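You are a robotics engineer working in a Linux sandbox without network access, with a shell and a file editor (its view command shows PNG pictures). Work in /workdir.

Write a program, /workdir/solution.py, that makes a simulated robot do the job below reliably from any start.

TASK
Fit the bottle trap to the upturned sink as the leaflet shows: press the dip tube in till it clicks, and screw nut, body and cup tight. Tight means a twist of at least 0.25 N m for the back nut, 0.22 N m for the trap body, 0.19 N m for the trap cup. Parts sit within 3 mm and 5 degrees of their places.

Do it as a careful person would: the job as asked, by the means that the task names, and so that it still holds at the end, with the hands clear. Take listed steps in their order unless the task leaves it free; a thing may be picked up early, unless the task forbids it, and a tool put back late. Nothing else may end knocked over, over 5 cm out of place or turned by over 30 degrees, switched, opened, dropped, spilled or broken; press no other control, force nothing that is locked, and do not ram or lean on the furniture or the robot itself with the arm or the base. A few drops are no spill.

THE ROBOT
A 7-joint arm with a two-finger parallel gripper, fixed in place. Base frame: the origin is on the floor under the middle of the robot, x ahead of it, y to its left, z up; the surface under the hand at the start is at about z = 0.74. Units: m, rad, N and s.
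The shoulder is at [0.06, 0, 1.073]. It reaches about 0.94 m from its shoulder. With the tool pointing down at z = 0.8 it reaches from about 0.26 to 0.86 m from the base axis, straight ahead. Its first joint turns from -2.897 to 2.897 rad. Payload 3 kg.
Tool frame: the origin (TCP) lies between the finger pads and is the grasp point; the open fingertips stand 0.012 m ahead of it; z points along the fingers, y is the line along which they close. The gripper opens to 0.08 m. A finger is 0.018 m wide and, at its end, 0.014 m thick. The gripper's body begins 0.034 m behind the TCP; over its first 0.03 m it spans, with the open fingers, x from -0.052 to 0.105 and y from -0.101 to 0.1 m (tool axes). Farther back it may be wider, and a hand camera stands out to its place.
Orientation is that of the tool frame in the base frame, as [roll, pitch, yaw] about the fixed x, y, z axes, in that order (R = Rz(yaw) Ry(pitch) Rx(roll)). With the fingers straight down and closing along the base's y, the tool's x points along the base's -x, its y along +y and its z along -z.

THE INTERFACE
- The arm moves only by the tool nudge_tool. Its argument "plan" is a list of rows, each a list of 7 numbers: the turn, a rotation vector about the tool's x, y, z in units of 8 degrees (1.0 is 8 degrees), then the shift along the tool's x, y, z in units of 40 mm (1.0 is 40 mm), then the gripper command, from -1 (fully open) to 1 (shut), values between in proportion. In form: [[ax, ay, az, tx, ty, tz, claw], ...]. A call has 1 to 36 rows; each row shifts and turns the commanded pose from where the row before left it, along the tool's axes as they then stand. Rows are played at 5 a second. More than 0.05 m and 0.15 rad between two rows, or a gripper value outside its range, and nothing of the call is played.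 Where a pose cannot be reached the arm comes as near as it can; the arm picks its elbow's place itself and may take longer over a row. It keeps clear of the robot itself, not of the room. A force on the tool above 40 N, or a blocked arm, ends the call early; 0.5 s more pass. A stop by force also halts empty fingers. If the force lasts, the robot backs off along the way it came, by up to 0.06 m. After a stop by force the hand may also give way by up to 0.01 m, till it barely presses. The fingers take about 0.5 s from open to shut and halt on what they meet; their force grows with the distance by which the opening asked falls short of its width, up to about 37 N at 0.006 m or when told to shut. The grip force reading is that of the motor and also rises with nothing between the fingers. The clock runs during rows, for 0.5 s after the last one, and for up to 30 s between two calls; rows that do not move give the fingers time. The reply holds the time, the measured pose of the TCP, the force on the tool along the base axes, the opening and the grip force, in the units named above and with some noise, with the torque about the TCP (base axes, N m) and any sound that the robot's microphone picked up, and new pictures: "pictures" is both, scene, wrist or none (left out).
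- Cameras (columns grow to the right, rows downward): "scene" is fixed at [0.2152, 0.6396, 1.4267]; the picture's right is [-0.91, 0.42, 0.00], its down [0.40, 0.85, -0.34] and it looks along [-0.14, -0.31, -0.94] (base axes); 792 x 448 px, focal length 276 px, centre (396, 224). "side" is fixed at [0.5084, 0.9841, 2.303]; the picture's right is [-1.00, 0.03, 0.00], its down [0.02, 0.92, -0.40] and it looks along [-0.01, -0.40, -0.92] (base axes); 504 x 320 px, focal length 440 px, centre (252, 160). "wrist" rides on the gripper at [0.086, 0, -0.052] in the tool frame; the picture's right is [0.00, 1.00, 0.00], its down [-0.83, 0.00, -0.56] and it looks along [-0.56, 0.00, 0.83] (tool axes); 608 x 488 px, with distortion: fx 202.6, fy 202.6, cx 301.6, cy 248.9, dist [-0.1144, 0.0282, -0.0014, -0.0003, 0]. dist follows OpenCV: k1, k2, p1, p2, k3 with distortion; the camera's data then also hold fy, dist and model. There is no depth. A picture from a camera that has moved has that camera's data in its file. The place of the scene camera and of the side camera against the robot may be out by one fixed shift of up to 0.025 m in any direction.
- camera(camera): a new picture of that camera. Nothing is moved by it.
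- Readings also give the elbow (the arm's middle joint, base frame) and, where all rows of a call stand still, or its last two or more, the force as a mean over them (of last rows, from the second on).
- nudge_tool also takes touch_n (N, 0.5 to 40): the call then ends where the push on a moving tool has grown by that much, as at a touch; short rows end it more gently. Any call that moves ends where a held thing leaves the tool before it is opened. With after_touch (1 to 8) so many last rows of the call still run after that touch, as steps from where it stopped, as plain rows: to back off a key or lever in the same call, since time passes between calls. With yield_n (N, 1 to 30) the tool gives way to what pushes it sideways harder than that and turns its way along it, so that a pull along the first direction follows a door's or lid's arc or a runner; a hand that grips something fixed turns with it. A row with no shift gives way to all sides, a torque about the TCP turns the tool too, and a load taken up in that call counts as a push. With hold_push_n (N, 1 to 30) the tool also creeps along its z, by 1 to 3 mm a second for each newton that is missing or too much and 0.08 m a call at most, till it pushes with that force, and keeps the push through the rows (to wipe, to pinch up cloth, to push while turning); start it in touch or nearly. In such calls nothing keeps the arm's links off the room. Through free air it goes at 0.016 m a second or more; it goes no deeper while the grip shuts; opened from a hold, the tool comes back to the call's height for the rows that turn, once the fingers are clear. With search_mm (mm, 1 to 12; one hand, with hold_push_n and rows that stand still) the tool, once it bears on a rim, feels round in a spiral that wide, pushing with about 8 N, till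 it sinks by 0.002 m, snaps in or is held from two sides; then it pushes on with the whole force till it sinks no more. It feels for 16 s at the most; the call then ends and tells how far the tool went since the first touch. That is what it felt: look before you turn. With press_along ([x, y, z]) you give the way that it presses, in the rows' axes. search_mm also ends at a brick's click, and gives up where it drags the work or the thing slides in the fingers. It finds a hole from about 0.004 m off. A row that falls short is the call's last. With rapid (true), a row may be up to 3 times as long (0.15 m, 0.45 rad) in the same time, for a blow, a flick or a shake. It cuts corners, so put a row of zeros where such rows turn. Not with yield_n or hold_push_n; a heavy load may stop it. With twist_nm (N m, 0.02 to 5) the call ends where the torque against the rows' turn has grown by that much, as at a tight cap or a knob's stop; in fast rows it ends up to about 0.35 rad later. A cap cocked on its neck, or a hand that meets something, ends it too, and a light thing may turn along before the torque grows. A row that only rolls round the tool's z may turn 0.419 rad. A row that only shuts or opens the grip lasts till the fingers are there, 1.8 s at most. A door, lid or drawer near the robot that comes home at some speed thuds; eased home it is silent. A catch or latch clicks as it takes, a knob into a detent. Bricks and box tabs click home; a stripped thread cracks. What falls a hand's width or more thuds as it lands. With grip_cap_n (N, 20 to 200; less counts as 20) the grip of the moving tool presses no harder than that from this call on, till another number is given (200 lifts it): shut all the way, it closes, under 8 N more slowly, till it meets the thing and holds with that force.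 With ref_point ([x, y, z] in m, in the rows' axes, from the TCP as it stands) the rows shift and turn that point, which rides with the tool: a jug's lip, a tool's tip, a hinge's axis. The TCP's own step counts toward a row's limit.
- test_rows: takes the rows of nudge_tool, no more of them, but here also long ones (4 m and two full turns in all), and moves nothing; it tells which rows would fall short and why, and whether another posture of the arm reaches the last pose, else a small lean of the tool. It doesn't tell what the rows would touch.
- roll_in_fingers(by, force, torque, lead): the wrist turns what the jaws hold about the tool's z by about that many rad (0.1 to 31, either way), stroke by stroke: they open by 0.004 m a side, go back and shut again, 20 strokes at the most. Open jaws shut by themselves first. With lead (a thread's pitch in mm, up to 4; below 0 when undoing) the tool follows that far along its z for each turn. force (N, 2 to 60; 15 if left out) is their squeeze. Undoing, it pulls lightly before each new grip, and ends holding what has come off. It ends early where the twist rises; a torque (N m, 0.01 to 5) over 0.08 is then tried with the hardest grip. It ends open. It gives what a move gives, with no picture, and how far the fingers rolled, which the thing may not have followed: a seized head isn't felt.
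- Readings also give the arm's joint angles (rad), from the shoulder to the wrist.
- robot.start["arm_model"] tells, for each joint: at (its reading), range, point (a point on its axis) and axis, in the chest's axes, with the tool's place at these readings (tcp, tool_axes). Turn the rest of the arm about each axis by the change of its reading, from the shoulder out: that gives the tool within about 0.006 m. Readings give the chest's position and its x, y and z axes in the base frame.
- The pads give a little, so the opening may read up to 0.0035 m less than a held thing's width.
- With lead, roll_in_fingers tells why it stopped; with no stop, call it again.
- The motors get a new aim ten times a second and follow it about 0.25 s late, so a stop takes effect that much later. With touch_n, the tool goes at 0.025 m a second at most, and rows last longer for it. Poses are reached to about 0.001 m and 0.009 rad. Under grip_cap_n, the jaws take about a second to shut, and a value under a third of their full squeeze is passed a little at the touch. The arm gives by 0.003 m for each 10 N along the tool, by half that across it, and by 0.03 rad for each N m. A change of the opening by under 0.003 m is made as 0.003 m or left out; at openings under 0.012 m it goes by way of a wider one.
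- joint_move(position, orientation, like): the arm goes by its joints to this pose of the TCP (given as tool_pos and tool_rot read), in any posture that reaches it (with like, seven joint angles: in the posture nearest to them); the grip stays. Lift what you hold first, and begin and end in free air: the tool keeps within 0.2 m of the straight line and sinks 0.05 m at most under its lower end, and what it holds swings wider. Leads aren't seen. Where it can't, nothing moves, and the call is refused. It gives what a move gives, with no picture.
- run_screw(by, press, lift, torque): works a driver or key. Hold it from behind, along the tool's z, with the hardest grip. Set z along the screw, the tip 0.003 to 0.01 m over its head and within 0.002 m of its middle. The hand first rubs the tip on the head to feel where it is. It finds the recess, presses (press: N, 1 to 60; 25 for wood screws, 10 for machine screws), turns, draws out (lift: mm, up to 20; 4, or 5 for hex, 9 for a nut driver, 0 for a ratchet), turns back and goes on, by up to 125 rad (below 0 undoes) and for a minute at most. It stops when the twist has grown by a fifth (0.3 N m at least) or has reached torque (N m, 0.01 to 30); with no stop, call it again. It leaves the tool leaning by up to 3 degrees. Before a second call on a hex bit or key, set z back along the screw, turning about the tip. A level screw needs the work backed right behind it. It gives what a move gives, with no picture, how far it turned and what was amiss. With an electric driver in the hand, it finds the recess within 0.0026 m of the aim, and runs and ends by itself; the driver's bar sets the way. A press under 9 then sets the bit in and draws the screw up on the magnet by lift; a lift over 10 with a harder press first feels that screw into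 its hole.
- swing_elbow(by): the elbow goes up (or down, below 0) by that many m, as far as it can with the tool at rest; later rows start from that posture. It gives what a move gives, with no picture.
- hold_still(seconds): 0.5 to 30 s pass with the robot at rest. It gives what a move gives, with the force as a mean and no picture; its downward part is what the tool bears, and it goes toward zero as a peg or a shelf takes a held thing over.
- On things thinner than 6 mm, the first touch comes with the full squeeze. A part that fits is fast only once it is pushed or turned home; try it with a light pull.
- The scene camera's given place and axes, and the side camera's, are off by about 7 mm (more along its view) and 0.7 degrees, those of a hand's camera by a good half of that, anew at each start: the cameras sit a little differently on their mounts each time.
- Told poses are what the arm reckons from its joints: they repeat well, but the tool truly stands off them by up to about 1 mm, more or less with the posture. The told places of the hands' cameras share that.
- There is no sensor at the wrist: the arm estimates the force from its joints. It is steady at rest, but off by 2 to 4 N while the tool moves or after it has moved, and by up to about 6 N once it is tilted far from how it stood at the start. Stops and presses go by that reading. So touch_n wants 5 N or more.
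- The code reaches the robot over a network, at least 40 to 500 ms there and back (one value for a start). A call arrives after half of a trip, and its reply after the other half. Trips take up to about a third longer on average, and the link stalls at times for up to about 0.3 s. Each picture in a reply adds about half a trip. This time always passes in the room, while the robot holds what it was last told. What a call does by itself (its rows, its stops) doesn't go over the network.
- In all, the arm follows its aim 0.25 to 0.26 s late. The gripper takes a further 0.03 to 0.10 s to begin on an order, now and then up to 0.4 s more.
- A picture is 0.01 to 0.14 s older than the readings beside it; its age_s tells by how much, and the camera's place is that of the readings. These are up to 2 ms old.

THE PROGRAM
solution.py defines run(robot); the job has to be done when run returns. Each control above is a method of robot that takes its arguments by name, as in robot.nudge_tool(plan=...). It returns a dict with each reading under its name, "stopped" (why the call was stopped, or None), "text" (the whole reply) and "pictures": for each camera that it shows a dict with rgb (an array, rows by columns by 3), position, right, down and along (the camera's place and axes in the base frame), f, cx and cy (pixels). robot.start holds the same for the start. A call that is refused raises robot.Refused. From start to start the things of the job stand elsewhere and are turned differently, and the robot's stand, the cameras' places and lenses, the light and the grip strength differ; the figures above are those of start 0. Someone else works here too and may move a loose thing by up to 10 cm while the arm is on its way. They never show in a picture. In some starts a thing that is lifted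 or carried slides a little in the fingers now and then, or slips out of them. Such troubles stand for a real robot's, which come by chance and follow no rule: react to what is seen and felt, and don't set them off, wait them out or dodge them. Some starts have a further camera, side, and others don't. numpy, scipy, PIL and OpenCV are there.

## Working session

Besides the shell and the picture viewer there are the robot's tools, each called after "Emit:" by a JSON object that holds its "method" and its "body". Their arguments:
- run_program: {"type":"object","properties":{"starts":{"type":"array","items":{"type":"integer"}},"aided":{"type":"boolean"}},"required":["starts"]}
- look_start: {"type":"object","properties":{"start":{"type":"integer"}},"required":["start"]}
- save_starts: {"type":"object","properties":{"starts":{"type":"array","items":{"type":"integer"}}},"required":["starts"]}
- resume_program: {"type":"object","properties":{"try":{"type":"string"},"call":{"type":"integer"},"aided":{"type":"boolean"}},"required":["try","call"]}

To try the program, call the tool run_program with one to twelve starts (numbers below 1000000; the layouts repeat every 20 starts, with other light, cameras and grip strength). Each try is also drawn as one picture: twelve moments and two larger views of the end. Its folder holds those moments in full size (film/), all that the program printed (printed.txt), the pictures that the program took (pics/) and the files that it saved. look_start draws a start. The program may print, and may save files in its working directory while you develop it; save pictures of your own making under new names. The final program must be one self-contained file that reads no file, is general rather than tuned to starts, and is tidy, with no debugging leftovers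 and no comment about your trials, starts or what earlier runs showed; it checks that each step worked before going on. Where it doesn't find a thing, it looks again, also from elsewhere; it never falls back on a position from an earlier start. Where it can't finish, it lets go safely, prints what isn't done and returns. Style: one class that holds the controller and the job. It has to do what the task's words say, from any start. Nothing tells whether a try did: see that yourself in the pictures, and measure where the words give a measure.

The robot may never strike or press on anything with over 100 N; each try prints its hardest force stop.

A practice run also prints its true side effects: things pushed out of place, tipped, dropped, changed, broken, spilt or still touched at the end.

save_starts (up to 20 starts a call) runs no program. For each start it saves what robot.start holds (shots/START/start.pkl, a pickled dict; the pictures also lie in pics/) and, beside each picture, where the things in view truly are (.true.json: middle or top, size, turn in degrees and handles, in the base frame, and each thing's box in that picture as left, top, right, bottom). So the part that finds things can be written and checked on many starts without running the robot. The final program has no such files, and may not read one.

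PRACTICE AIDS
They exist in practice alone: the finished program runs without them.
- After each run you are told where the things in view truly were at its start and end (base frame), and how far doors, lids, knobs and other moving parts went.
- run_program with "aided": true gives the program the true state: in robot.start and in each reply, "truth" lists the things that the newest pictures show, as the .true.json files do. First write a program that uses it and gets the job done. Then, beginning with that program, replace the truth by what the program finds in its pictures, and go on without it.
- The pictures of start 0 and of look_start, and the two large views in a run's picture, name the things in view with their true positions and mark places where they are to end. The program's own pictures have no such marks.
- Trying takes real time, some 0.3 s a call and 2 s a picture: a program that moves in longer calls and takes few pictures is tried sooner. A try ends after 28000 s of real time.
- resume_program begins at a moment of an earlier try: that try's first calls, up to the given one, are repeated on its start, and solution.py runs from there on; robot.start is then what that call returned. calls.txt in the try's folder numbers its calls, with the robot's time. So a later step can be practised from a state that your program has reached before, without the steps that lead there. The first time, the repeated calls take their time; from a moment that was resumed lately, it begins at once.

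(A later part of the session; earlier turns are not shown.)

```bash
cd /workdir; cat src/50_arm.py src/60_looking.py
```

```text
    # ------------------------------------------------------------------ arm and hand

    def chain(self, postures):
        """The tool's places and axes, and the joints' points and axes, for rows of joint angles."""
        R, t = np.tile(np.eye(3), (len(postures), 1, 1)), np.zeros((len(postures), 3))
        points, ways = [], []
        for point, axis, change in zip(self.joint_points, self.joint_axes, (postures - self.joint_zero).T):
            points.append(R @ point + t)
            ways.append(R @ axis)
            R = R @ turn(change[:, None] * axis)
            t = points[-1] - R @ point
        return R @ self.tool_zero[:3, 3] + t, R @ self.tool_zero[:3, :3], np.stack(points, 1), np.stack(ways, 1)

    def solve(self, T, postures):
        """Draws rows of joint angles toward a tool pose; returns those that get there."""
        for count in range(44):
            p, R, points, ways = self.chain(postures)
            error = np.hstack([T[:3, 3] - p, 0.3 * turn_of(T[:3, :3] @ R.transpose(0, 2, 1))])
            if np.abs(error).max() < 1e-4:
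                break
            J = np.concatenate([np.cross(ways, p[:, None] - points), 0.3 * ways], 2)
            relax = postures * [0, 0, -0.3, 0, -0.1, 0, 0] * (count < 14)
            rest = error - (relax[:, None] @ J)[:, 0]
            step = relax + (J @ np.linalg.solve(J.transpose(0, 2, 1) @ J + 4e-4 * np.eye(6), rest[..., None]))[..., 0]
            step /= np.maximum(np.abs(step).max(1, keepdims=True) / 0.4, 1)
            postures = np.clip(postures + step, np.maximum(self.joint_low + 0.1, [-9, -9, -9, 0.62, -9, -9, -9]),
                               self.joint_high - 0.1)
        return postures[np.linalg.norm(error, axis=1) < 0.5 * MM]

    def strain(self, postures):
        """Small for postures that are far from the joints' ends and have the elbow up."""
        share = (2 * postures - self.joint_low - self.joint_high) / (self.joint_high - self.joint_low)
        swung = postures[..., 2] ** 2
        return (share ** 6).sum(-1) + 0.3 * swung + 2 * swung ** 3 + 0.05 * postures[..., 4] ** 2

    def within_reach(self, T):
        wrist = place(T, -0.21 * Z)
        return np.linalg.norm(wrist - self.joint_points[1]) < 0.81 and np.linalg.norm(T[:2, 3]) > 0.28

    def posture(self, T, *onward):
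        """The easiest joint angles for a tool pose that keep the arm off things, also at poses to follow; or None."""
        if not all(map(self.within_reach, (T, *onward))):
            return None
        facing = bearing(T[:3, 3] - self.joint_points[0])
        postures = self.solve(T, np.array([(facing, 0.5, 0, 1.9, fifth, 0.7, seventh)
                                           for fifth in (-1.2, 0, 1.2) for seventh in (-2.8, -0.8, 1.2)]))
        for q in postures[np.argsort(self.strain(postures))]:
            along = np.concatenate([q[None]] + [self.solve(other, q[None]) for other in onward])
            if len(along) > len(onward) and self.arm_room(along) > 5 * MM:
                return q
        return None

    def effort(self, T, *onward):
        """A cost for the arm's posture at a tool pose; infinite if there is none."""
        q = self.posture(T, *onward)
        return np.inf if q is None else self.strain(q) + max(4 - self.arm_room(q[None]) / 0.02, 0)

    def arm_room(self, postures):
        """The least gap between the wrist or forearm and the things."""
        _, R, points, ways = self.chain(postures)
        balls = [(points[:, 6] + R @ (x, 0, z), radius) for x, z, radius in WRIST_BALLS]
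        balls += [(points[:, 5] + ways[:, 5] * aside - ways[:, 4] * back, radius)
                  for aside, back, radius in FOREARM_BALLS]
        centres, radii = zip(*balls)
        return (self.gap(np.array(centres), self.others(self.held), 0.1).T - radii).min()

    def room(self, T, opening, ignore=(), load=None):
        """The least gap (up to 40 mm) between the things and the hand at a tool pose, with a part in it if given."""
        points, need = hand_skin(opening)
        names = self.others(self.held, *ignore)
        gap = (self.gap(place(T, points), names, 0.045) - need).min()
        if load is not None:
            gap = min(gap, self.gap(place(T @ load, self.shapes[self.held].skin[::5]), names, 0.045).min())
        return min(gap, 0.04)

    def call(self, control, aim, **arguments):
        """Works a control that is to end at a commanded pose; returns whether a stop that was asked for ended it."""
        self.reading = getattr(self.robot, control)(**arguments)
        self.sounds += str(self.reading.get('heard') or '')
        stop = self.reading['stopped'] or ''
        if 'measured one' in stop:
            aim = self.tool
        elif stop or 'hold_push_n' in arguments:
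            way = unit((aim - self.aim)[:3, 3]) if stop else aim[:3, 2]
            aim = shifted(aim, way * (way @ (self.tool - aim)[:3, 3]))
        miss = np.linalg.inv(aim) @ self.tool
        astray = np.linalg.norm(miss[:3, 3]) > 4 * MM or np.linalg.norm(turn_of(miss[:3, :3])) > 0.06
        self.aim = self.tool if astray else aim
        if stop and 'asked' not in stop:
            at_work = 'hold_push_n' in arguments or 'grip_cap_n' in arguments
            self.knocks += ('limit' in stop or 'blocked' in stop) and not at_work
            raise RuntimeError(stop)
        return bool(stop)

    def play(self, steps, **options):
        """Plays (turn, shift) steps in the tool's axes; returns whether a stop that was asked for ended them.

        The arm takes shifts in tenths of a millimetre, so what is rounded off one row goes into the next.
        """
        claw = float(np.clip(1 - self.opening / 0.04, -1, 1))
        for first in range(0, len(steps), 36):
            aim, exact, plan = self.aim, self.aim, []
            for spin, shift in steps[first:first + 36]:
                exact = exact @ pose(shift, turn(spin))
                shift = np.round(local(aim, exact[:3, 3]), 4)
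                aim = aim @ pose(shift, turn(spin))
                plan.append([*(spin / (8 * DEG)).tolist(), *(shift / (40 * MM)).tolist(), claw])
            if self.call('nudge_tool', aim, plan=plan, **options):
                return True
        return False

    def move(self, goal, pace=20 * MM, **options):
        """Moves the tool straight to a pose, by `pace` a row."""
        spin, shift = turn_of(self.aim[:3, :3].T @ goal[:3, :3]), local(self.aim, goal[:3, 3])
        count = int(max(np.linalg.norm(shift) / pace, np.linalg.norm(spin) / 0.14)) + 1
        return self.play([(spin / count, shift / count @ turn(spin * k / count)) for k in range(count)], **options)

    def rise(self, height, pace=20 * MM, **options):
        return self.move(shifted(self.aim, Z * height), pace, **options)

    def withdraw(self, distance=APPROACH):
        self.move(self.aim @ pose(-distance * Z), 8 * MM)

    def roll(self, angle, pace, lead_in=0, **options):
        count = int(abs(angle) / pace) + 1
        return self.play([STILL] * lead_in + [(Z * angle / count, np.zeros(3))] * count, **options)

    def push(self, *forces):
        """Presses along the tool with each force in turn; a push is also best taken off in this way."""
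        for force in forces:
            self.play([STILL] * 7, hold_push_n=force)

    def grip(self, opening):
        self.opening = min(opening, 0.08)
        self.play([STILL])

    def squeeze(self):
        """Shuts the fingers on soft rubber: gently at first, since it may kick against its support, then fully."""
        self.opening = 0
        with suppress(RuntimeError):
            self.play([STILL], grip_cap_n=20)
        self.play([STILL], grip_cap_n=200)

    def ladder(self, T, q, height):
        """Tool poses with their joint angles, a short step apart, from a pose up to a height or as near as can be."""
        for share, inward in product((1, 0.6, 0.3), (0, 0.25, 0.6)):
            lift = max(height - T[2, 3], 0) * share
            rungs, count = [(T, q)], int(np.ceil(lift / 0.1 - 0.01))
            for _ in range(count):
                above = shifted(rungs[-1][0], lift / count * (Z - inward * heading(bearing(T[:3, 3]))))
                found = self.solve(above, rungs[-1][1][None])
                if not len(found):
                    break
                rungs.append((above, found[0]))
            else:
                return rungs
        return [(T, q)]

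    def is_free(self, start, end, hand_room, arm_room):
        """Whether hand and arm keep the given room while the joints go straight from one posture to another."""
        postures = np.linspace(start, end, int(np.abs(end - start).max() / 0.05) + 3)
        places, turns, _, _ = self.chain(postures)
        return self.arm_room(postures) > arm_room and all(
            self.room(pose(p, R), self.opening, load=self.load) > hand_room for p, R in zip(places, turns))

    def route(self, goal, posture, first, last):
        """The stations (pose, joint angles) of a way up to one height, over to another and down; None if not free."""
        stations = self.ladder(self.tool, self.joints, first)[-1:] + self.ladder(goal, posture, last)[::-1]
        leaving, arriving = (min(self.room(T, self.opening, load=self.load) - 3 * MM, 8 * MM)
                             for T in (self.tool, goal))
        lift, qs = (stations[0][0] - self.tool)[:3, 3], [q for _, q in stations]
        free = (self.is_free(qs[0], qs[1], 0.022, 0.01)
                and all(self.is_free(start, end, arriving, 0) for start, end in zip(qs[1:], qs[2:]))
                and all(self.room(shifted(self.tool, lift * share), self.opening, load=self.load) > leaving
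                        for share in np.linspace(0, 1, int(lift[2] / 0.02) + 2)))
        return stations if free else None

    def lowest_route(self, goal, posture):
        """The lowest free route, or None. With a part in the hand it climbs on the way rather than at the start."""
        for last in np.arange(min(self.tool[2, 3], goal[2, 3]), 1.25, 0.03):
            level = self.route(goal, posture, last, last)
            if level:
                climbs = (self.route(goal, posture, first, max(last, goal[2, 3] + 0.02) + 0.015)
                          for first in np.arange(self.tool[2, 3], last - 0.04, 0.03) if self.held)
                return next(filter(None, climbs), level)
        return None

    def cross(self, goal, *onward):
        """Goes up, over and down to a tool pose; returns whether there was a way."""
        posture = self.posture(goal, *onward)
        if posture is None:
            raise RuntimeError('a pose is out of reach')
        for lifts_left in (2, 1, 0):
            stations = self.lowest_route(goal, posture)
            if stations is None:
                return False
            top, expected = stations[0]
            if top[2, 3] < self.tool[2, 3] + 2 * MM:
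                break
            self.move(top, 30 * MM)
            if not lifts_left or np.abs(self.joints - expected).max() < 0.25:
                break
        for T, q in stations[1:]:
            self.swing(T, q)
        return True

    def travel(self, goal, *onward):
        """Goes through free air to a tool pose; if need be by a high and easy one, or by first lifting clear."""
        facing = bearing(self.tool[:3, 3])
        high = pose(0.45 * heading(facing) + 1.17 * Z, self.downward(facing))
        for _ in range(3):
            if self.cross(goal, *onward) or self.cross(high) and self.cross(goal, *onward):
                return
            here, *above = (self.room(shifted(self.aim, lift * Z), self.opening, load=self.load)
                            for lift in (0, 0.02, 0.04))
            if min(above) <= here:
                break
            self.rise(0.04, 8 * MM)
        raise RuntimeError('there is no free way')

    def swing(self, goal, posture, halvings=4):
        """Goes straight by the joints to a pose and posture.

        Where that bends the tool's way much, the arm would seek a way of its own, so it is taken in halves.
        """
        places, turns, _, _ = self.chain(np.linspace(self.joints, posture, 9))
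        chord = np.linspace(places[0], places[-1], 9)
        if np.linalg.norm(places - chord, axis=1).max() < 0.12 and places[:, 2].min() > chord[:, 2].min() - 0.025:
            with suppress(self.robot.Refused):
                self.call('joint_move', goal, position=goal[:3, 3].tolist(), like=posture.tolist(),
                          orientation=Rotation.from_matrix(goal[:3, :3]).as_euler('xyz').tolist())
                return
        if halvings and np.abs(posture - self.joints).max() > 0.2:
            self.swing(pose(places[4], turns[4]), (self.joints + posture) / 2, halvings - 1)
            self.swing(goal, posture, halvings - 1)
        else:
            self.move(goal, 30 * MM)

    # ------------------------------------------------------------------ looking

    def picture(self):
        self.play([STILL], pictures='wrist')
        return self.develop(self.reading['pictures']['wrist'])

    @staticmethod
    def downward(facing, lean=0.0):
        """The tool pointing down with its camera looking along a bearing, leaning that way."""
        return turn(heading(facing - np.pi / 2) * lean) @ axes(-Z, -heading(facing))

    def look_from(self, target, choices):
        """A picture from the first (side, lean, distance, angle off the camera's axis) that the arm can take."""
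        for side, lean, distance, off in choices:
            R = self.downward(bearing(target) + side, lean)
            sight = R @ self.mount[:3, :3] @ [0, -np.sin(off), np.cos(off)]
            T = pose(target - sight * distance - R @ self.mount[:3, 3], R)
            if self.room(T, self.opening, load=self.load) > 0.02 and self.posture(T) is not None:
                self.travel(T)
                return [self.picture()]
        return []

    def look_at(self, target, distance, sides=(0.7, -0.7), lean=0.1):
        """Pictures of a place from several sides."""
        views = []
        for side in sides if self.joints[6] < 0 else sides[::-1]:
            views += self.look_from(target, [(side * share, lean + more, distance + back, 0.17)
                                             for back in (0, 0.04, 0.1, 0.18) for share in (1, 0.6, 0.3)
                                             for more in (0, 0.2, 0.4)])
        return views

    def survey(self):
        """Finds the sink, calibrates the wrist camera on it, and finds the boards, the leaflet and the parts."""
        facing = bearing(self.tool[:3, 3])
        for side in (0, -0.6, -1.2, 0.6, -1.8, 1.2):
            self.travel(pose(0.45 * heading(facing + side) + 1.2 * Z, self.downward(facing + side)))
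            score, T = self.spot_sink(self.picture())
            if score > 0.45:
                break
        else:
            raise RuntimeError('the sink is not to be seen')
        self.things['sink'] = T
        facing, reach = bearing(T[:3, 3]), np.linalg.norm(T[:2, 3])
        views = []
        for side, further in ((0.55, 0.08), (-0.55, 0.08), (0, -0.03)):
            self.travel(pose((reach + further) * heading(facing + side) + 1.13 * Z, self.downward(facing + side)))
            views.append(self.picture())
        self.things['sink'] = self.fit('sink', T, views, SLIDING, spreads=(8, 6, 4, 3, 2))
        self.spot_furniture(views)
        self.spot_table(views)

        views = views[-1:]
        for choice in ((0.3, 0.4, 0.12, -0.1), (1.5, 0.1, 0.2, 0.3), (2.9, -0.2, 0.25, 0.2), (0, 0, 0.13, 0.1),
                       (-1.5, 0.1, 0.12, 0), (-1.9, -0.3, 0.14, 0.5)):
            views += self.look_from(self.things['sink'][:3, 3] + 134 * MM * Z, [choice])
        self.things['sink'] = self.fit('sink', self.things['sink'], views, SLIDING,
                                       spreads=(8, 6, 4, 3, 2, 1.5, 1, 1), calibrate=True)
        self.spot_parts()

    def spot_parts(self):
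        """Forgets where the loose parts were and looks over both boards for them."""
        views = {board: self.look_at(self.things[board][:3, 3] + 0.03 * heading(bearing(self.axis())), 0.3, lean=0)
                 for board in BOARDS[::-1]}
        self.things = {name: T for name, T in self.things.items() if name not in PARTS or name in self.stacked}
        self.chamfers = [None, None]
        for board, names in (('peg board', ('body', 'cup', 'tube')), ('ring board', RINGS[::-1])):
            self.things[board] = self.fit(board, self.things[board], views[board], SWIVELLING, (), (6, 4, 3, 2, 1, 1))
            for name in names:
                if name not in self.stacked:
                    merit, T = self.seek(name, views[board], self.things[board][:3, 3], 0.24)
                    if merit > SURE[name]:
                        self.things[name] = T

    def centre(self, name):
        return place(self.things[name], self.shapes[name].centre)

    def note_pose(self, name, T, last):
        """Records a loose part's pose, at rest on its support; of the tube's two ends, the same stays its bottom."""
        shape, way = self.shapes[name], T[:3, 2]
        level = unit(way * Z if abs(way[2]) > 0.5 else way * (X + Y))
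        leeway = 2 + 2 * (name == 'tube')
        if level @ way > np.cos(1.3 * leeway * DEG) and (name != 'body' or way[2] > 0.5):
            R = axes(level, T[:3, 0])
            T = pose(place(T, shape.centre) - R @ shape.centre, R)
        sunk = -self.gap(place(T, shape.skin), set(BOARDS) & set(self.things), 5 * MM).min()
        T = shifted(T, Z * np.clip(sunk / MM, 1 - leeway, leeway - 1) * MM * (sunk > -leeway * MM))
        if name == 'tube':
            if last is not None and last[:3, 2] @ T[:3, 2] < 0:
                T = T @ TUBE_FLIP
            if last is None or np.linalg.norm(T[:3, 3] - last[:3, 3]) > 0.04:
                self.chamfers = [None, None]
        self.things[name] = T

    def look_closely(self, name, spot):
        """Looks for a loose part near a spot, and at its neighbours; returns its merit and pose."""
        views = self.look_at(spot, 0.2)
        merit, T = self.match(name, views, spot, 24 * MM)
        if merit < SURE[name]:
            return merit, T
        if np.linalg.norm(place(T, self.shapes[name].centre) - spot) > 0.03:
            views += self.look_at(place(T, self.shapes[name].centre), 0.2, (0.2,))
        T = self.fit(name, T, views, [3 * MM] * 3 + [0.1] * 3, self.others(name, *BOARDS), (1.5, 1, 1))
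        for other in set(PARTS) & set(self.others(name, *self.stacked)):
            if np.linalg.norm(self.centre(other) - spot) < 0.15:
                self.recheck(other, views)
        return self.merit(name, T, views), T

    def recheck(self, name, views):
        """Follows a neighbour that may have been shifted."""
        T = self.fit(name, self.things[name], views, [3 * MM] * 3 + [0.1] * 3, self.others(name, *BOARDS), (2, 1.5, 1))
        merit = self.merit(name, T, views)
        if merit < SURE[name]:
            old, spot = self.things[name], self.centre(name)
            del self.things[name]
            merit, T = self.seek(name, views, spot, 0.14)
            self.things[name] = old
        if merit > SURE[name]:
            self.note_pose(name, T, self.things[name])

    def sightings(self, name, regions, distance, sides):
        """Close looks at the places in some regions where a part seems to be."""
        for region in regions:
            views = self.look_at(region * (X + Y) + BOARD * Z, distance, sides, lean=0)
            for merit, T in self.candidates(name, views, region, 0.8 * distance)[:3]:
                if merit > 0.7 * SURE[name]:
                    yield self.look_closely(name, place(T, self.shapes[name].centre))

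    def locate(self, name):
        """Finds a loose part: where it last was, then around there, then all over the table from two heights.

        A clear sighting ends the search; a faint one counts only where a whole round brings no better.
        """
        regions = [self.things[board][:3, 3] for board in BOARDS][::1 if name in RINGS else -1] + [self.axis()]
        best, last = (0, None), self.things.get(name)
        if last is not None:
            regions.insert(0, self.centre(name))
            best = self.look_closely(name, regions[0])
            del self.things[name]
        for distance, sides in ((0.3, (0.7, -0.7)), (0.42, (1.5, 0, -1.5))):
            for sighting in self.sightings(name, regions, distance, sides) if best[0] < CLEAR[name] else ():
                best = max(best, sighting, key=lambda item: item[0])
                if best[0] > CLEAR[name]:
                    break
            if best[0] > SURE[name]:
                self.note_pose(name, best[1], last)
                return
        raise LookupError(f'the {name} is not to be found')

    def shift_sink(self, T):
        change = T[:3, 3] - self.things['sink'][:3, 3]
        for name in ['sink'] + self.stacked:
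            self.things[name] = shifted(self.things[name], change)

    def track_sink(self, views):
        """Follows the sink and what is on it; returns whether it is about where it was."""
        old, hiders = self.things['sink'], self.others('sink', 'leaflet', *BOARDS)
        T = self.fit('sink', old, views, SLIDING, hiders, (4, 3, 2, 1, 1))
        if self.score('sink', T, views, hiders, 0.2) < SURE['sink']:
            return False
        self.shift_sink(T)
        return True

    def locate_sink(self):
        """Finds the sink again from high up, after it has been moved."""
        for sides in ((0.6, -0.6), (1.4, 0, -1.4)):
            views = self.look_at(self.things['sink'][:3, 3] + 0.1 * Z, 0.38, sides, lean=0)
            self.shift_sink(self.sweep('sink', views, [self.things['sink']], level_grid(0.14, 4 * MM))[0])
            if self.track_sink(views):
                if 'body' in self.done:
                    spun = [self.things['body'] @ pose(R=turn(Z * yaw * DEG)) for yaw in range(0, 360, 8)]
                    self.things['body'] = self.sweep('body', views, spun, np.zeros((1, 3)))[0]
                return
        raise RuntimeError('the sink is not to be seen')

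    def apparent_shift(self, shape, T, other):
        """How far apart two poses of a shape in the tool frame look to the camera, its own spin aside."""
        skin = self.shapes[shape].skin[::7]
        points = place(T, skin)
        change = place(pose(other[:3, 3], axes(other[:3, 2], T[:3, 0])), skin) - points
        return np.linalg.norm(np.cross(change, unit(points - self.mount[:3, 3])), axis=1).max()

    def check_load(self, view, strict=True):
        """Measures how the held part sits between the fingers; if strict, it must be seen there as well as felt."""
        name = shape = self.held
        across, along = MM, 0.1 * MM
        if view.opening < self.opening + 2 * MM:
            raise RuntimeError(f'the {name} has left the hand')
        if name == 'gasket':
            shape, across, along = 'held gasket', 0.2 * MM, 1.5 * MM
            self.shapes[shape] = squashed(self.shapes[name], max(view.opening / self.span, 0.2))
        views = [SimpleNamespace(**{**vars(view), 'tool': np.eye(4)})]
        steady = self.fit(shape, self.load, views, (across, 0.1 * MM, along, 0.003, 0.001, 0.02))
        if np.linalg.norm((steady - self.load)[:3, 3]) > 1.5 * MM + 0.02 * self.shapes[shape].centre[2]:
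            steady = self.fit(shape, self.load, views, (0.2 * MM, 0.1 * MM, 0.6 * MM, 0.003, 0.001, 0.02))
        shifts, slid = level_grid(14 * MM, MM)[:, [0, 2, 1]], []
        for angles, leeway, doubt in (([0], 0.001, 0.04), (np.arange(-60, 61, 4), 0.1, 0.08)):
            guesses = self.sweep(shape, views, [pose(R=turn(Y * angle * DEG)) @ self.load for angle in angles], shifts)
            slid += [(doubt, self.fit(shape, T, views, (5 * MM, 0.2 * MM, 5 * MM, leeway / 5, leeway, 0.05)))
                     for T in [self.load] + guesses[:3]]
        pad = level_grid(12 * MM, 2 * MM)[:, [0, 2, 1]] * [0.75, 1, 1] + view.opening / 2 * Y
        choices = [(self.score(shape, steady, views, showing=0.4), steady)]
        for doubt, T in slid:
            score = self.score(shape, T, views, showing=0.4)
            if self.apparent_shift(shape, steady, T) < 1.6 * MM + 0.03 * self.shapes[shape].centre[2]:
                choices.append((score, steady))
            elif score - doubt > 0.45 and self.shapes[shape].distance(local(T, pad)).min() < 2.5 * MM:
                choices.append((score - doubt, T))
        score, self.load = max(choices, key=lambda item: item[0])
        self.things[name] = view.tool @ self.load
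        if strict and score * min(self.colour_share(name, self.load, views) / 0.3, 1) < 0.7 * SURE[name]:
            raise RuntimeError(f'the {name} is not seen in the hand')
```

```bash
cd /workdir; cat src/70_handling.py
```

```text
    # ------------------------------------------------------------------ picking and putting down

    @staticmethod
    def grasp(yaw, slant, height):
        """A tool pose in a part's frame: closing along `yaw`, slanted from the part's axis, at a height on it."""
        return pose(height * Z, turn(heading(yaw) * slant) @ axes(-Z, heading(yaw + np.pi / 2)))

    def grasps(self, name, T, kind):
        """Grasps of a kind on a part at pose T, as (cost, grasp, width, skew), the cheapest first.

        'fitting' and 'righting' grasps take the part by its top end, 'across' by its side, 'upturned' by its bottom.
        A skewed grasp turns the part about the vertical as the fingers close.
        """
        width, _, lows = GRIPS[name]
        level = bearing(np.cross(Z, T[2, :3]))
        yaws = np.arange(6) * np.pi / 3 if name == 'nut' and kind != 'upturned' else level + np.arange(90) * 4 * DEG
        if kind in SIDE_SLANTS:
            spots = ACROSS.get(name, [(self.shapes[name].centre[2] / MM, width)])
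            choices = [(0.25 * i + abs(angle - SIDE_SLANTS[kind][0]) / 40 + abs(skew) / 12, slant, height, across, skew)
                       for i, (height, across) in enumerate(spots) for angle in SIDE_SLANTS[kind]
                       for slant in (angle, -angle) for skew in (SKEWS if name == 'tube' else (0,))]
        else:
            slants = FITTING_SLANTS.get(name, RING_SLANTS) if kind == 'fitting' else RIGHTING_SLANTS
            choices = [(i + min(abs(abs(slant) - abs(slants[0])) / 12, 2.5), slant,
                        low + 12 * np.cos(slant * DEG) + 9 * abs(np.sin(slant * DEG)), width, 0)
                       for i, low in enumerate(lows) for slant in slants]
        found = []
        for cost, slant, height, width, skew in choices:
            backs = (0,) if abs(slant) < 32 else SETBACKS.get(name, (0, 1.5))
            for yaw in yaws:
                G = self.grasp(yaw, slant * DEG, height * MM) @ pose(SEAL_WALL * Y * (name == 'seal'))
                rise = T[2, :3] @ G[:3, :3]
                if rise[2] < -np.cos(52 * DEG) and self.within_reach(self.swivelled(T, G, skew * DEG) @ G):
                    askew = 3 * abs(rise[1]) * (len(backs) > 1)
                    found += [(cost + 0.012 * back ** 2 + askew, G @ pose(-back * MM * Z), width * MM, skew * DEG)
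                              for back in backs]
        return sorted(found, key=lambda item: item[0])

    @staticmethod
    def swivelled(T, G, angle):
        """A part's pose T, turned about the vertical through a grasp on it."""
        R, pivot = turn(Z * angle), place(T, G[2, 3] * Z)
        return pose(pivot - R @ pivot, R) @ T

    def crowding(self, name, T, width, opening):
        """A cost for how close the hand comes to things on its way into a grasp; infinite if it would touch."""
        cost = 0
        for back, gape in ((0, opening), (0, width), (12 * MM, opening), (24 * MM, opening), (APPROACH, opening)):
            points, need = hand_skin(round(gape, 4))
            names = self.others(self.held, name if gape == width else None)
            gaps = self.gap(place(T, points - back * Z), names, 0.012) - need
            if gaps.min() < -0.4 * MM:
                return np.inf
            cost += (np.maximum(1 - gaps / (6 * MM), 0) ** 2).sum() / 12
        return cost

    def retrial(self, T):
        """A cost for a tool pose that is like ones tried before."""
        return sum(np.linalg.norm((T - old)[:3, 3]) < 15 * MM and np.trace(T[:3, :3].T @ old[:3, :3]) > 2.9
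                   for old in self.tried) * 1.5

    def plan_grasp(self, name, kind):
        """The best grasp of a kind on a part where it is, or None."""
        T, best, least = self.things[name], None, np.inf
        for cost, G, width, skew in self.grasps(name, T, kind):
            if cost > least - 0.15:
                break
            turned = self.swivelled(T, G, skew)
            tool, span = turned @ G, width / np.cos(skew) + 18 * MM * abs(np.tan(skew))
            cost += self.retrial(tool) + (0 if kind == 'fitting' else self.rest_turn(name, G)[1] / (8 * MM))
            if cost > least - 0.15:
                continue
            crowding, opening = min((self.crowding(name, tool, width, opening), opening)
                                    for opening in np.minimum([span + 16 * MM, span + 9 * MM], 0.08))
            if cost + crowding > least - 0.15 or crowding == np.inf:
                continue
            if skew and self.gap(place(turned, self.shapes[name].skin), self.others(name), 0).min() < -2.5 * MM:
                continue
            total = cost + crowding + self.effort(tool @ pose(-APPROACH * Z), tool)
            if total < least:
                best, least = SimpleNamespace(cost=total, grasp=G, width=width, opening=opening, skew=skew), total
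        return best

    def pick(self, name, plan):
        """Takes a part by a planned grasp, lifts it clear and sees that it is in the hand."""
        G = plan.grasp
        self.tried.append(self.swivelled(self.things[name], G, plan.skew) @ G)
        self.span = plan.width
        self.grip(plan.opening)
        self.travel(self.tried[-1] @ pose(-APPROACH * Z), self.tried[-1])
        views, hiders = [self.picture()], self.others(name, *BOARDS)
        T = self.fit(name, self.things[name], views, (1.5 * MM, 1.5 * MM, 0.1 * MM, 0.002, 0.002, 0.005), hiders)
        if (self.merit(name, T, views, 0.15) < 0.8 * SURE[name]
                or np.linalg.norm((T - self.things[name])[:3, 3]) > 5 * MM):
            raise RuntimeError(f'the {name} is not where it was')
        self.things[name], T = T, self.swivelled(T, G, plan.skew)
        goal = T @ G
        if self.move(goal @ pose(-4 * MM * Z), 3 * MM, touch_n=8) or self.move(goal, MM, touch_n=8):
            if local(self.tool, goal[:3, 3])[2] > 2 * MM:
                self.withdraw()
                raise RuntimeError(f'the fingers met something beside the {name}')
            self.withdraw(0.8 * MM)
        if name == 'gasket':
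            self.squeeze()
        else:
            self.grip(GRIPS[name][1] * MM)
        least = (0.25 if name == 'gasket' else 1) * plan.width - 5 * MM
        if not least < self.reading['opening'] < plan.width + 3 * MM + 0.01 * abs(plan.skew):
            self.grip(plan.opening)
            self.withdraw()
            raise RuntimeError(f'the fingers missed the {name}')
        if name == 'gasket':
            spin = pose(R=turn(Z * (bearing(G[:3, 1]) - np.pi / 2)))
            T, G = T @ spin, spin.T @ G
        self.held, self.load = name, np.linalg.inv(G)
        self.load[[0, 2], 3] = (np.linalg.inv(self.tool) @ T)[[0, 2], 3]
        if not self.near_axis(name):
            self.rise(0.04, 8 * MM)
        elif self.rise(max(self.axis(HEIGHTS[name][0] + 20)[2] - T[2, 3], 0.02), MM, touch_n=6):
            self.release()
            self.withdraw()
            self.fast.add(name)
            raise RuntimeError(f'the {name} is fast on the sink')
        self.check_load(self.picture())
        self.draw_in()

    def draw_in(self):
        """Brings the held part in from the edge of the reach, low over the table and as far as the way is free."""
        step, goal, postures = -0.02 * heading(bearing(self.aim[:3, 3])), self.aim, self.joints[None]
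        while np.linalg.norm(goal[:2, 3]) > 0.68:
            postures = self.solve(shifted(goal, step), postures)
            if (not len(postures) or self.arm_room(postures) < 0.02
                    or self.room(shifted(goal, step), self.opening, load=self.load) < 0.015):
                break
            goal = shifted(goal, step)
        if goal is not self.aim:
            self.move(goal)

    def release(self):
        self.things[self.held] = self.tool @ self.load
        self.held = self.load = None
        self.grip(self.span + 11 * MM)

    def free_spots(self):
        """Places on the boards, the roomy and near ones first."""
        spots = np.concatenate([place(self.things[board], level_grid(75 * MM, 25 * MM) + (BOARD - TABLE) * Z)
                                for board in BOARDS])
        room = np.minimum(self.gap(spots + 0.02 * Z, self.others(self.held, *BOARDS), floor=-1), 0.11)
        cost = (-room + 0.4 * np.maximum(np.abs(np.linalg.norm(spots[:, :2], axis=1) - 0.58) - 0.08, 0)
                + 0.08 * np.linalg.norm(spots - self.tool[:3, 3], axis=1) - 0.3 * self.safety(spots))
        return spots[np.argsort(cost)]

    def rest_turn(self, name, G):
        """How a part in a grasp is turned to be put down, and how far over the board the hand must then let it go.

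        It is stood up, or left to tip upright; where the hand would be in the way of that, it is laid on its side.
        """
        slant = np.arccos(np.clip(-G[2, 2], -1, 1)) / DEG
        if name != 'tube' and slant > 145:
            least, most = 180, 180
        elif name in RINGS:
            least, most = max(slant - 60, 0), 98 if slant > 95 else 46
        else:
            least = 90 if name == 'tube' or slant > 72 else 0
            most = least + 20 * (name == 'cup')
        side = max((X, Y), key=lambda way: abs(way @ G[:3, 2])) if name == 'body' else unit(np.cross(Z, G[:3, 1]))
        side = side * np.copysign(1, -side @ G[:3, 2])
        options = []
        for tilt in np.arange(least, most + 1, 4) * DEG:
            R = axes(np.cos(tilt) * Z + np.sin(tilt) * side, np.cos(tilt) * side - np.sin(tilt) * Z).T
            lowest = (place(G, PALM) @ R[2]).min() - (self.shapes[name].skin[::3] @ R[2]).min()
            options.append((R, max(4 * MM - lowest, 0)))
        return min(options, key=lambda item: item[1])

    def plan_rest(self):
        """The tool pose that sets the held part on a free spot, and how far over it the hand must let go."""
        name, unload, best, least = self.held, np.linalg.inv(self.load), None, np.inf
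        R, drop = self.rest_turn(name, unload)
        long, hand = name in ('body', 'tube') and abs(R[2, 2]) < 0.1, R @ unload[:3, :3]
        ahead = X if long else hand[:, 2] if abs(hand[2, 2]) < 0.95 else -hand[:, 0]
        for (rank, spot), yaw in product(enumerate(self.free_spots()[:70]), np.arange(-5, 7) * np.pi / 6):
            cost = 0.1 * rank + (0.8 if long else 0.1) * abs(yaw)
            if cost > least - 0.3:
                continue
            T = shifted(self.resting(name, turn(Z * (bearing(spot) + yaw - bearing(ahead))) @ R, spot), drop * Z)
            if self.gap(place(T, self.shapes[name].skin[::3]) + 6 * MM * Z, self.others(name), 0.01).min() < 5 * MM:
                continue
            tool = T @ unload
            cost += self.retrial(tool) + self.crowding(name, shifted(tool, 4 * MM * Z), self.span, self.span + 0.014)
            if cost < least - 0.3:
                cost += self.effort(shifted(tool, 0.03 * Z), tool, tool @ pose(-APPROACH * Z))
                best, least = (tool, cost) if cost < least else (best, least)
        if best is None:
            raise RuntimeError(f'there is no room to put the {name} down')
        return best, drop

    def put_down(self):
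        """Sets the held part on a free spot and draws the hand back."""
        goal, drop = self.plan_rest()
        part = goal @ self.load
        self.tried.append(goal)
        self.travel(shifted(goal, 0.03 * Z), goal, goal @ pose(-APPROACH * Z))
        self.check_load(self.picture(), strict=False)
        goal = part @ np.linalg.inv(self.load)
        self.move(shifted(goal, 0.025 * Z))
        if not self.move(shifted(goal, 5 * MM * Z), 3 * MM, touch_n=7) and not drop:
            self.rise(-9 * MM, MM, touch_n=6)
        self.rise(MM)
        self.tried.pop()
        name = self.held
        self.release()
        if drop:
            self.things[name] = self.resting(name, self.things[name][:3, :3], self.centre(name))
        self.withdraw()

    def strokes(self, name):
        """The shifts by which a part can be slid, the best first: toward room, safety and where it has not been."""
        skin, found = place(self.things[name], self.shapes[name].skin[::3]), []
        in_the_way = self.others(name) if skin[:, 2].min() < BOARD - 3 * MM else self.others(name, *BOARDS)
        for length, k in product((70, 35) if name in RINGS else (35,), range(24)):
            stroke = length * MM * heading(k * np.pi / 12)
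            gaps = self.gap(np.linspace(skin + stroke / 4, skin + stroke, 4), in_the_way, 0.06, -1).clip(max=0.06)
            if gaps.min() > -2.5 * MM:
                end = self.centre(name) + stroke
                novelty = np.linalg.norm(end - self.dead_ends, axis=1).clip(max=0.06).sum()
                found.append((gaps[-1].mean() + 0.5 * (self.safety(end) + novelty), stroke))
        return [stroke for _, stroke in sorted(found, key=lambda item: -item[0])]

    def plan_drag(self, name):
        """The opening and the pose at which the hand is let down on a part, and the stroke that it then makes.

        It works with the shut fingertips or, where the palm needs to be to one side, with one finger of the open hand.
        """
        heights = place(self.things[name], self.shapes[name].skin)[:, 2]
        for stroke in self.strokes(name)[:10]:
            best, least = None, np.inf
            for dip, lean, finger, k in product((14, 6), DRAG_LEANS, (0, -1, 1), range(24)):
                opening = 0.08 * abs(finger)
                tips = self.centre(name) + unit(stroke) * (3 + 5 * abs(finger) if name in RINGS else -6) * MM
                tips[2] = max(heights.min() + (1.5 + 9 * abs(np.sin(lean))) * MM, heights.max() - dip * MM)
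                R = self.downward(bearing(tips) + k * np.pi / 12, lean) @ turn(X * finger * 4 * DEG)
                low = pose(tips, R) @ pose(-12 * MM * Z - finger * 47 * MM * Y)
                cost = 4 * abs(lean) + abs(finger) - dip / 8 if self.within_reach(low) else np.inf
                for share in (0, 1, 0.5):
                    if cost < least:
                        cost += self.crowding(name, shifted(low, stroke * share), opening, opening) / 3
                if cost < least:
                    cost += self.retrial(low) + self.effort(low, shifted(low, stroke), shifted(low, 0.05 * Z))
                    best, least = ((opening, low, stroke), cost) if cost < least else (best, least)
            if best:
                return best
        raise RuntimeError(f'the {name} cannot be reached where it lies')

    def drag(self, name):
        """Draws a part that no grasp reaches into the open, with a fingertip in its bore or on its back."""
        self.dead_ends.append(self.centre(name))
        opening, low, stroke = self.plan_drag(name)
        self.tried.append(low)
        self.grip(opening)
        self.travel(shifted(low, 0.04 * Z), low, shifted(low, stroke))
        if self.move(low, MM, touch_n=5):
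            self.move(shifted(self.aim, stroke), 2 * MM, hold_push_n=4, press_along=(-self.aim[2, :3]).tolist())
        else:
            self.move(shifted(self.aim, stroke), 2 * MM, touch_n=12)
        self.things[name] = shifted(self.things[name], 0.7 * (self.tool - low)[:3, 3] * (X + Y))
        self.rise(0.05, 8 * MM)

    def chamfer(self, view):
        """Near 1 if the held tube's bottom end shows chamfered against the wood, near 0 if it shows square."""
        hand = SimpleNamespace(**{**vars(view), 'tool': np.linalg.inv(self.load)})
        corner = np.round(self.project(hand, 3 * MM * Z)).astype(int) - 48
        patch = cv2.getRectSubPix(view.warmth, (97, 97), tuple(corner + 48.0)).ravel()
        v, u = np.mgrid[-48:49, -48:49].reshape(2, -1) / 48

        def silhouette(cut, blur, change):
            rings = np.array([(r + change[2]) * heading(k * 5 * DEG) + z * Z
                              for r, z in ((12.6 - cut, 0), (12.6, 2), (12.6, 50)) for k in range(72)])
            fine = (self.project(hand, rings * MM) + change[:2] - corner + 0.5) * 8 - 0.5
            hull = cv2.convexHull(np.round(fine * 16).astype(np.int32))
            mask = cv2.fillConvexPoly(np.zeros((776, 776), np.uint8), hull, 255, shift=4) / 255.0
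            return cv2.GaussianBlur(cv2.resize(mask, (97, 97), interpolation=cv2.INTER_AREA), (0, 0), blur).ravel()

        def misfit(cut, blur):
            change = np.zeros(3)
            for _ in range(5):
                shape = silhouette(cut, blur, change)
                slopes = [silhouette(cut, blur, change + step) - silhouette(cut, blur, change - step)
                          for step in np.eye(3) / 2]
                rows = np.column_stack([shape, *slopes, np.ones_like(u), u, v, shape * u, shape * v])[rim]
                weights = np.linalg.lstsq(rows, patch[rim], rcond=None)[0]
                change += np.clip(weights[1:4] / weights[0], -1.5, 1.5)
            return patch[rim] - rows @ weights

        rim = np.abs(silhouette(0.5, 4, np.zeros(3)) - 0.5) < 0.44
        square, chamfered = min(([misfit(0, blur), misfit(1, blur)] for blur in (0.7, 1.0, 1.4, 2.0, 2.8)), key=np.var)
        return square @ (square - chamfered) / np.sum((square - chamfered) ** 2)

    def measure_chamfer(self):
        """Holds the tube's bottom end over bare wood, well within the table, and measures its chamfer."""
        end, eye = self.load[:3, 3], self.mount[:3, 3]
        level = axes(eye - end, self.load[:3, 2]).T
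        spots = self.bare_wood[self.gap(self.bare_wood, self.others('tube'), 0.06, -1) > 0.05]
        cost = 0.15 * np.linalg.norm(spots - self.tool[:3, 3], axis=1) - self.safety(spots)
        for spot in spots[np.argsort(cost)][:400:10]:
            poses = [pose(spot + 0.1 * Z - R @ end, R) for R in turn(Z * np.arange(12)[:, None] * np.pi / 6) @ level]
            cost, T = min(((np.linalg.norm(turn_of(T[:3, :3].T @ self.tool[:3, :3])) + self.effort(T), T) for T in poses
                           if self.room(T, self.opening, load=self.load) > 0.025),
                          key=lambda item: item[0], default=(np.inf, None))
            if cost < np.inf:
                self.travel(T)
                view = self.picture()
                self.check_load(view)
                return self.chamfer(view)
        raise RuntimeError('there is no bare wood to see the tube against')

    def flip_tube(self):
        """Takes the tube's other end for its bottom."""
        self.things['tube'] = self.things['tube'] @ TUBE_FLIP
        self.chamfers.reverse()
        if self.held:
            self.load = self.load @ TUBE_FLIP

    def tube_is_right(self):
        """Whether the held tube's free end is the chamfered one; in doubt, the two ends are compared."""
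        if self.chamfers[0] is None:
            self.chamfers[0] = self.measure_chamfer()
        return self.chamfers[0] > (0.85 if self.chamfers[1] is None else self.chamfers[1])

    def fetch(self, name):
        """Ends with a part in the hand as it is to be fitted, standing it up or turning it round on the way."""
        for _ in range(5):
            if not (self.near_axis(name) and self.seen_on_stack(name)):
                self.locate(name)
            plan = self.plan_grasp(name, 'fitting')
            if name == 'tube' and self.chamfers == [None, None]:
                self.flip_tube()
                other = self.plan_grasp(name, 'fitting')
                if other and (not plan or other.cost < plan.cost):
                    plan = other
                else:
                    self.flip_tube()
            if plan:
                self.pick(name, plan)
                if name != 'tube' or self.tube_is_right():
                    return
                self.flip_tube()
            else:
                kinds = ('across',) if name == 'tube' else ('righting', 'across', 'upturned')
                plan = next(filter(None, (self.plan_grasp(name, kind) for kind in kinds)), None)
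                if not plan:
                    self.drag(name)
                    continue
                self.pick(name, plan)
            self.put_down()
        raise RuntimeError(f'the {name} does not come to lie well')
```

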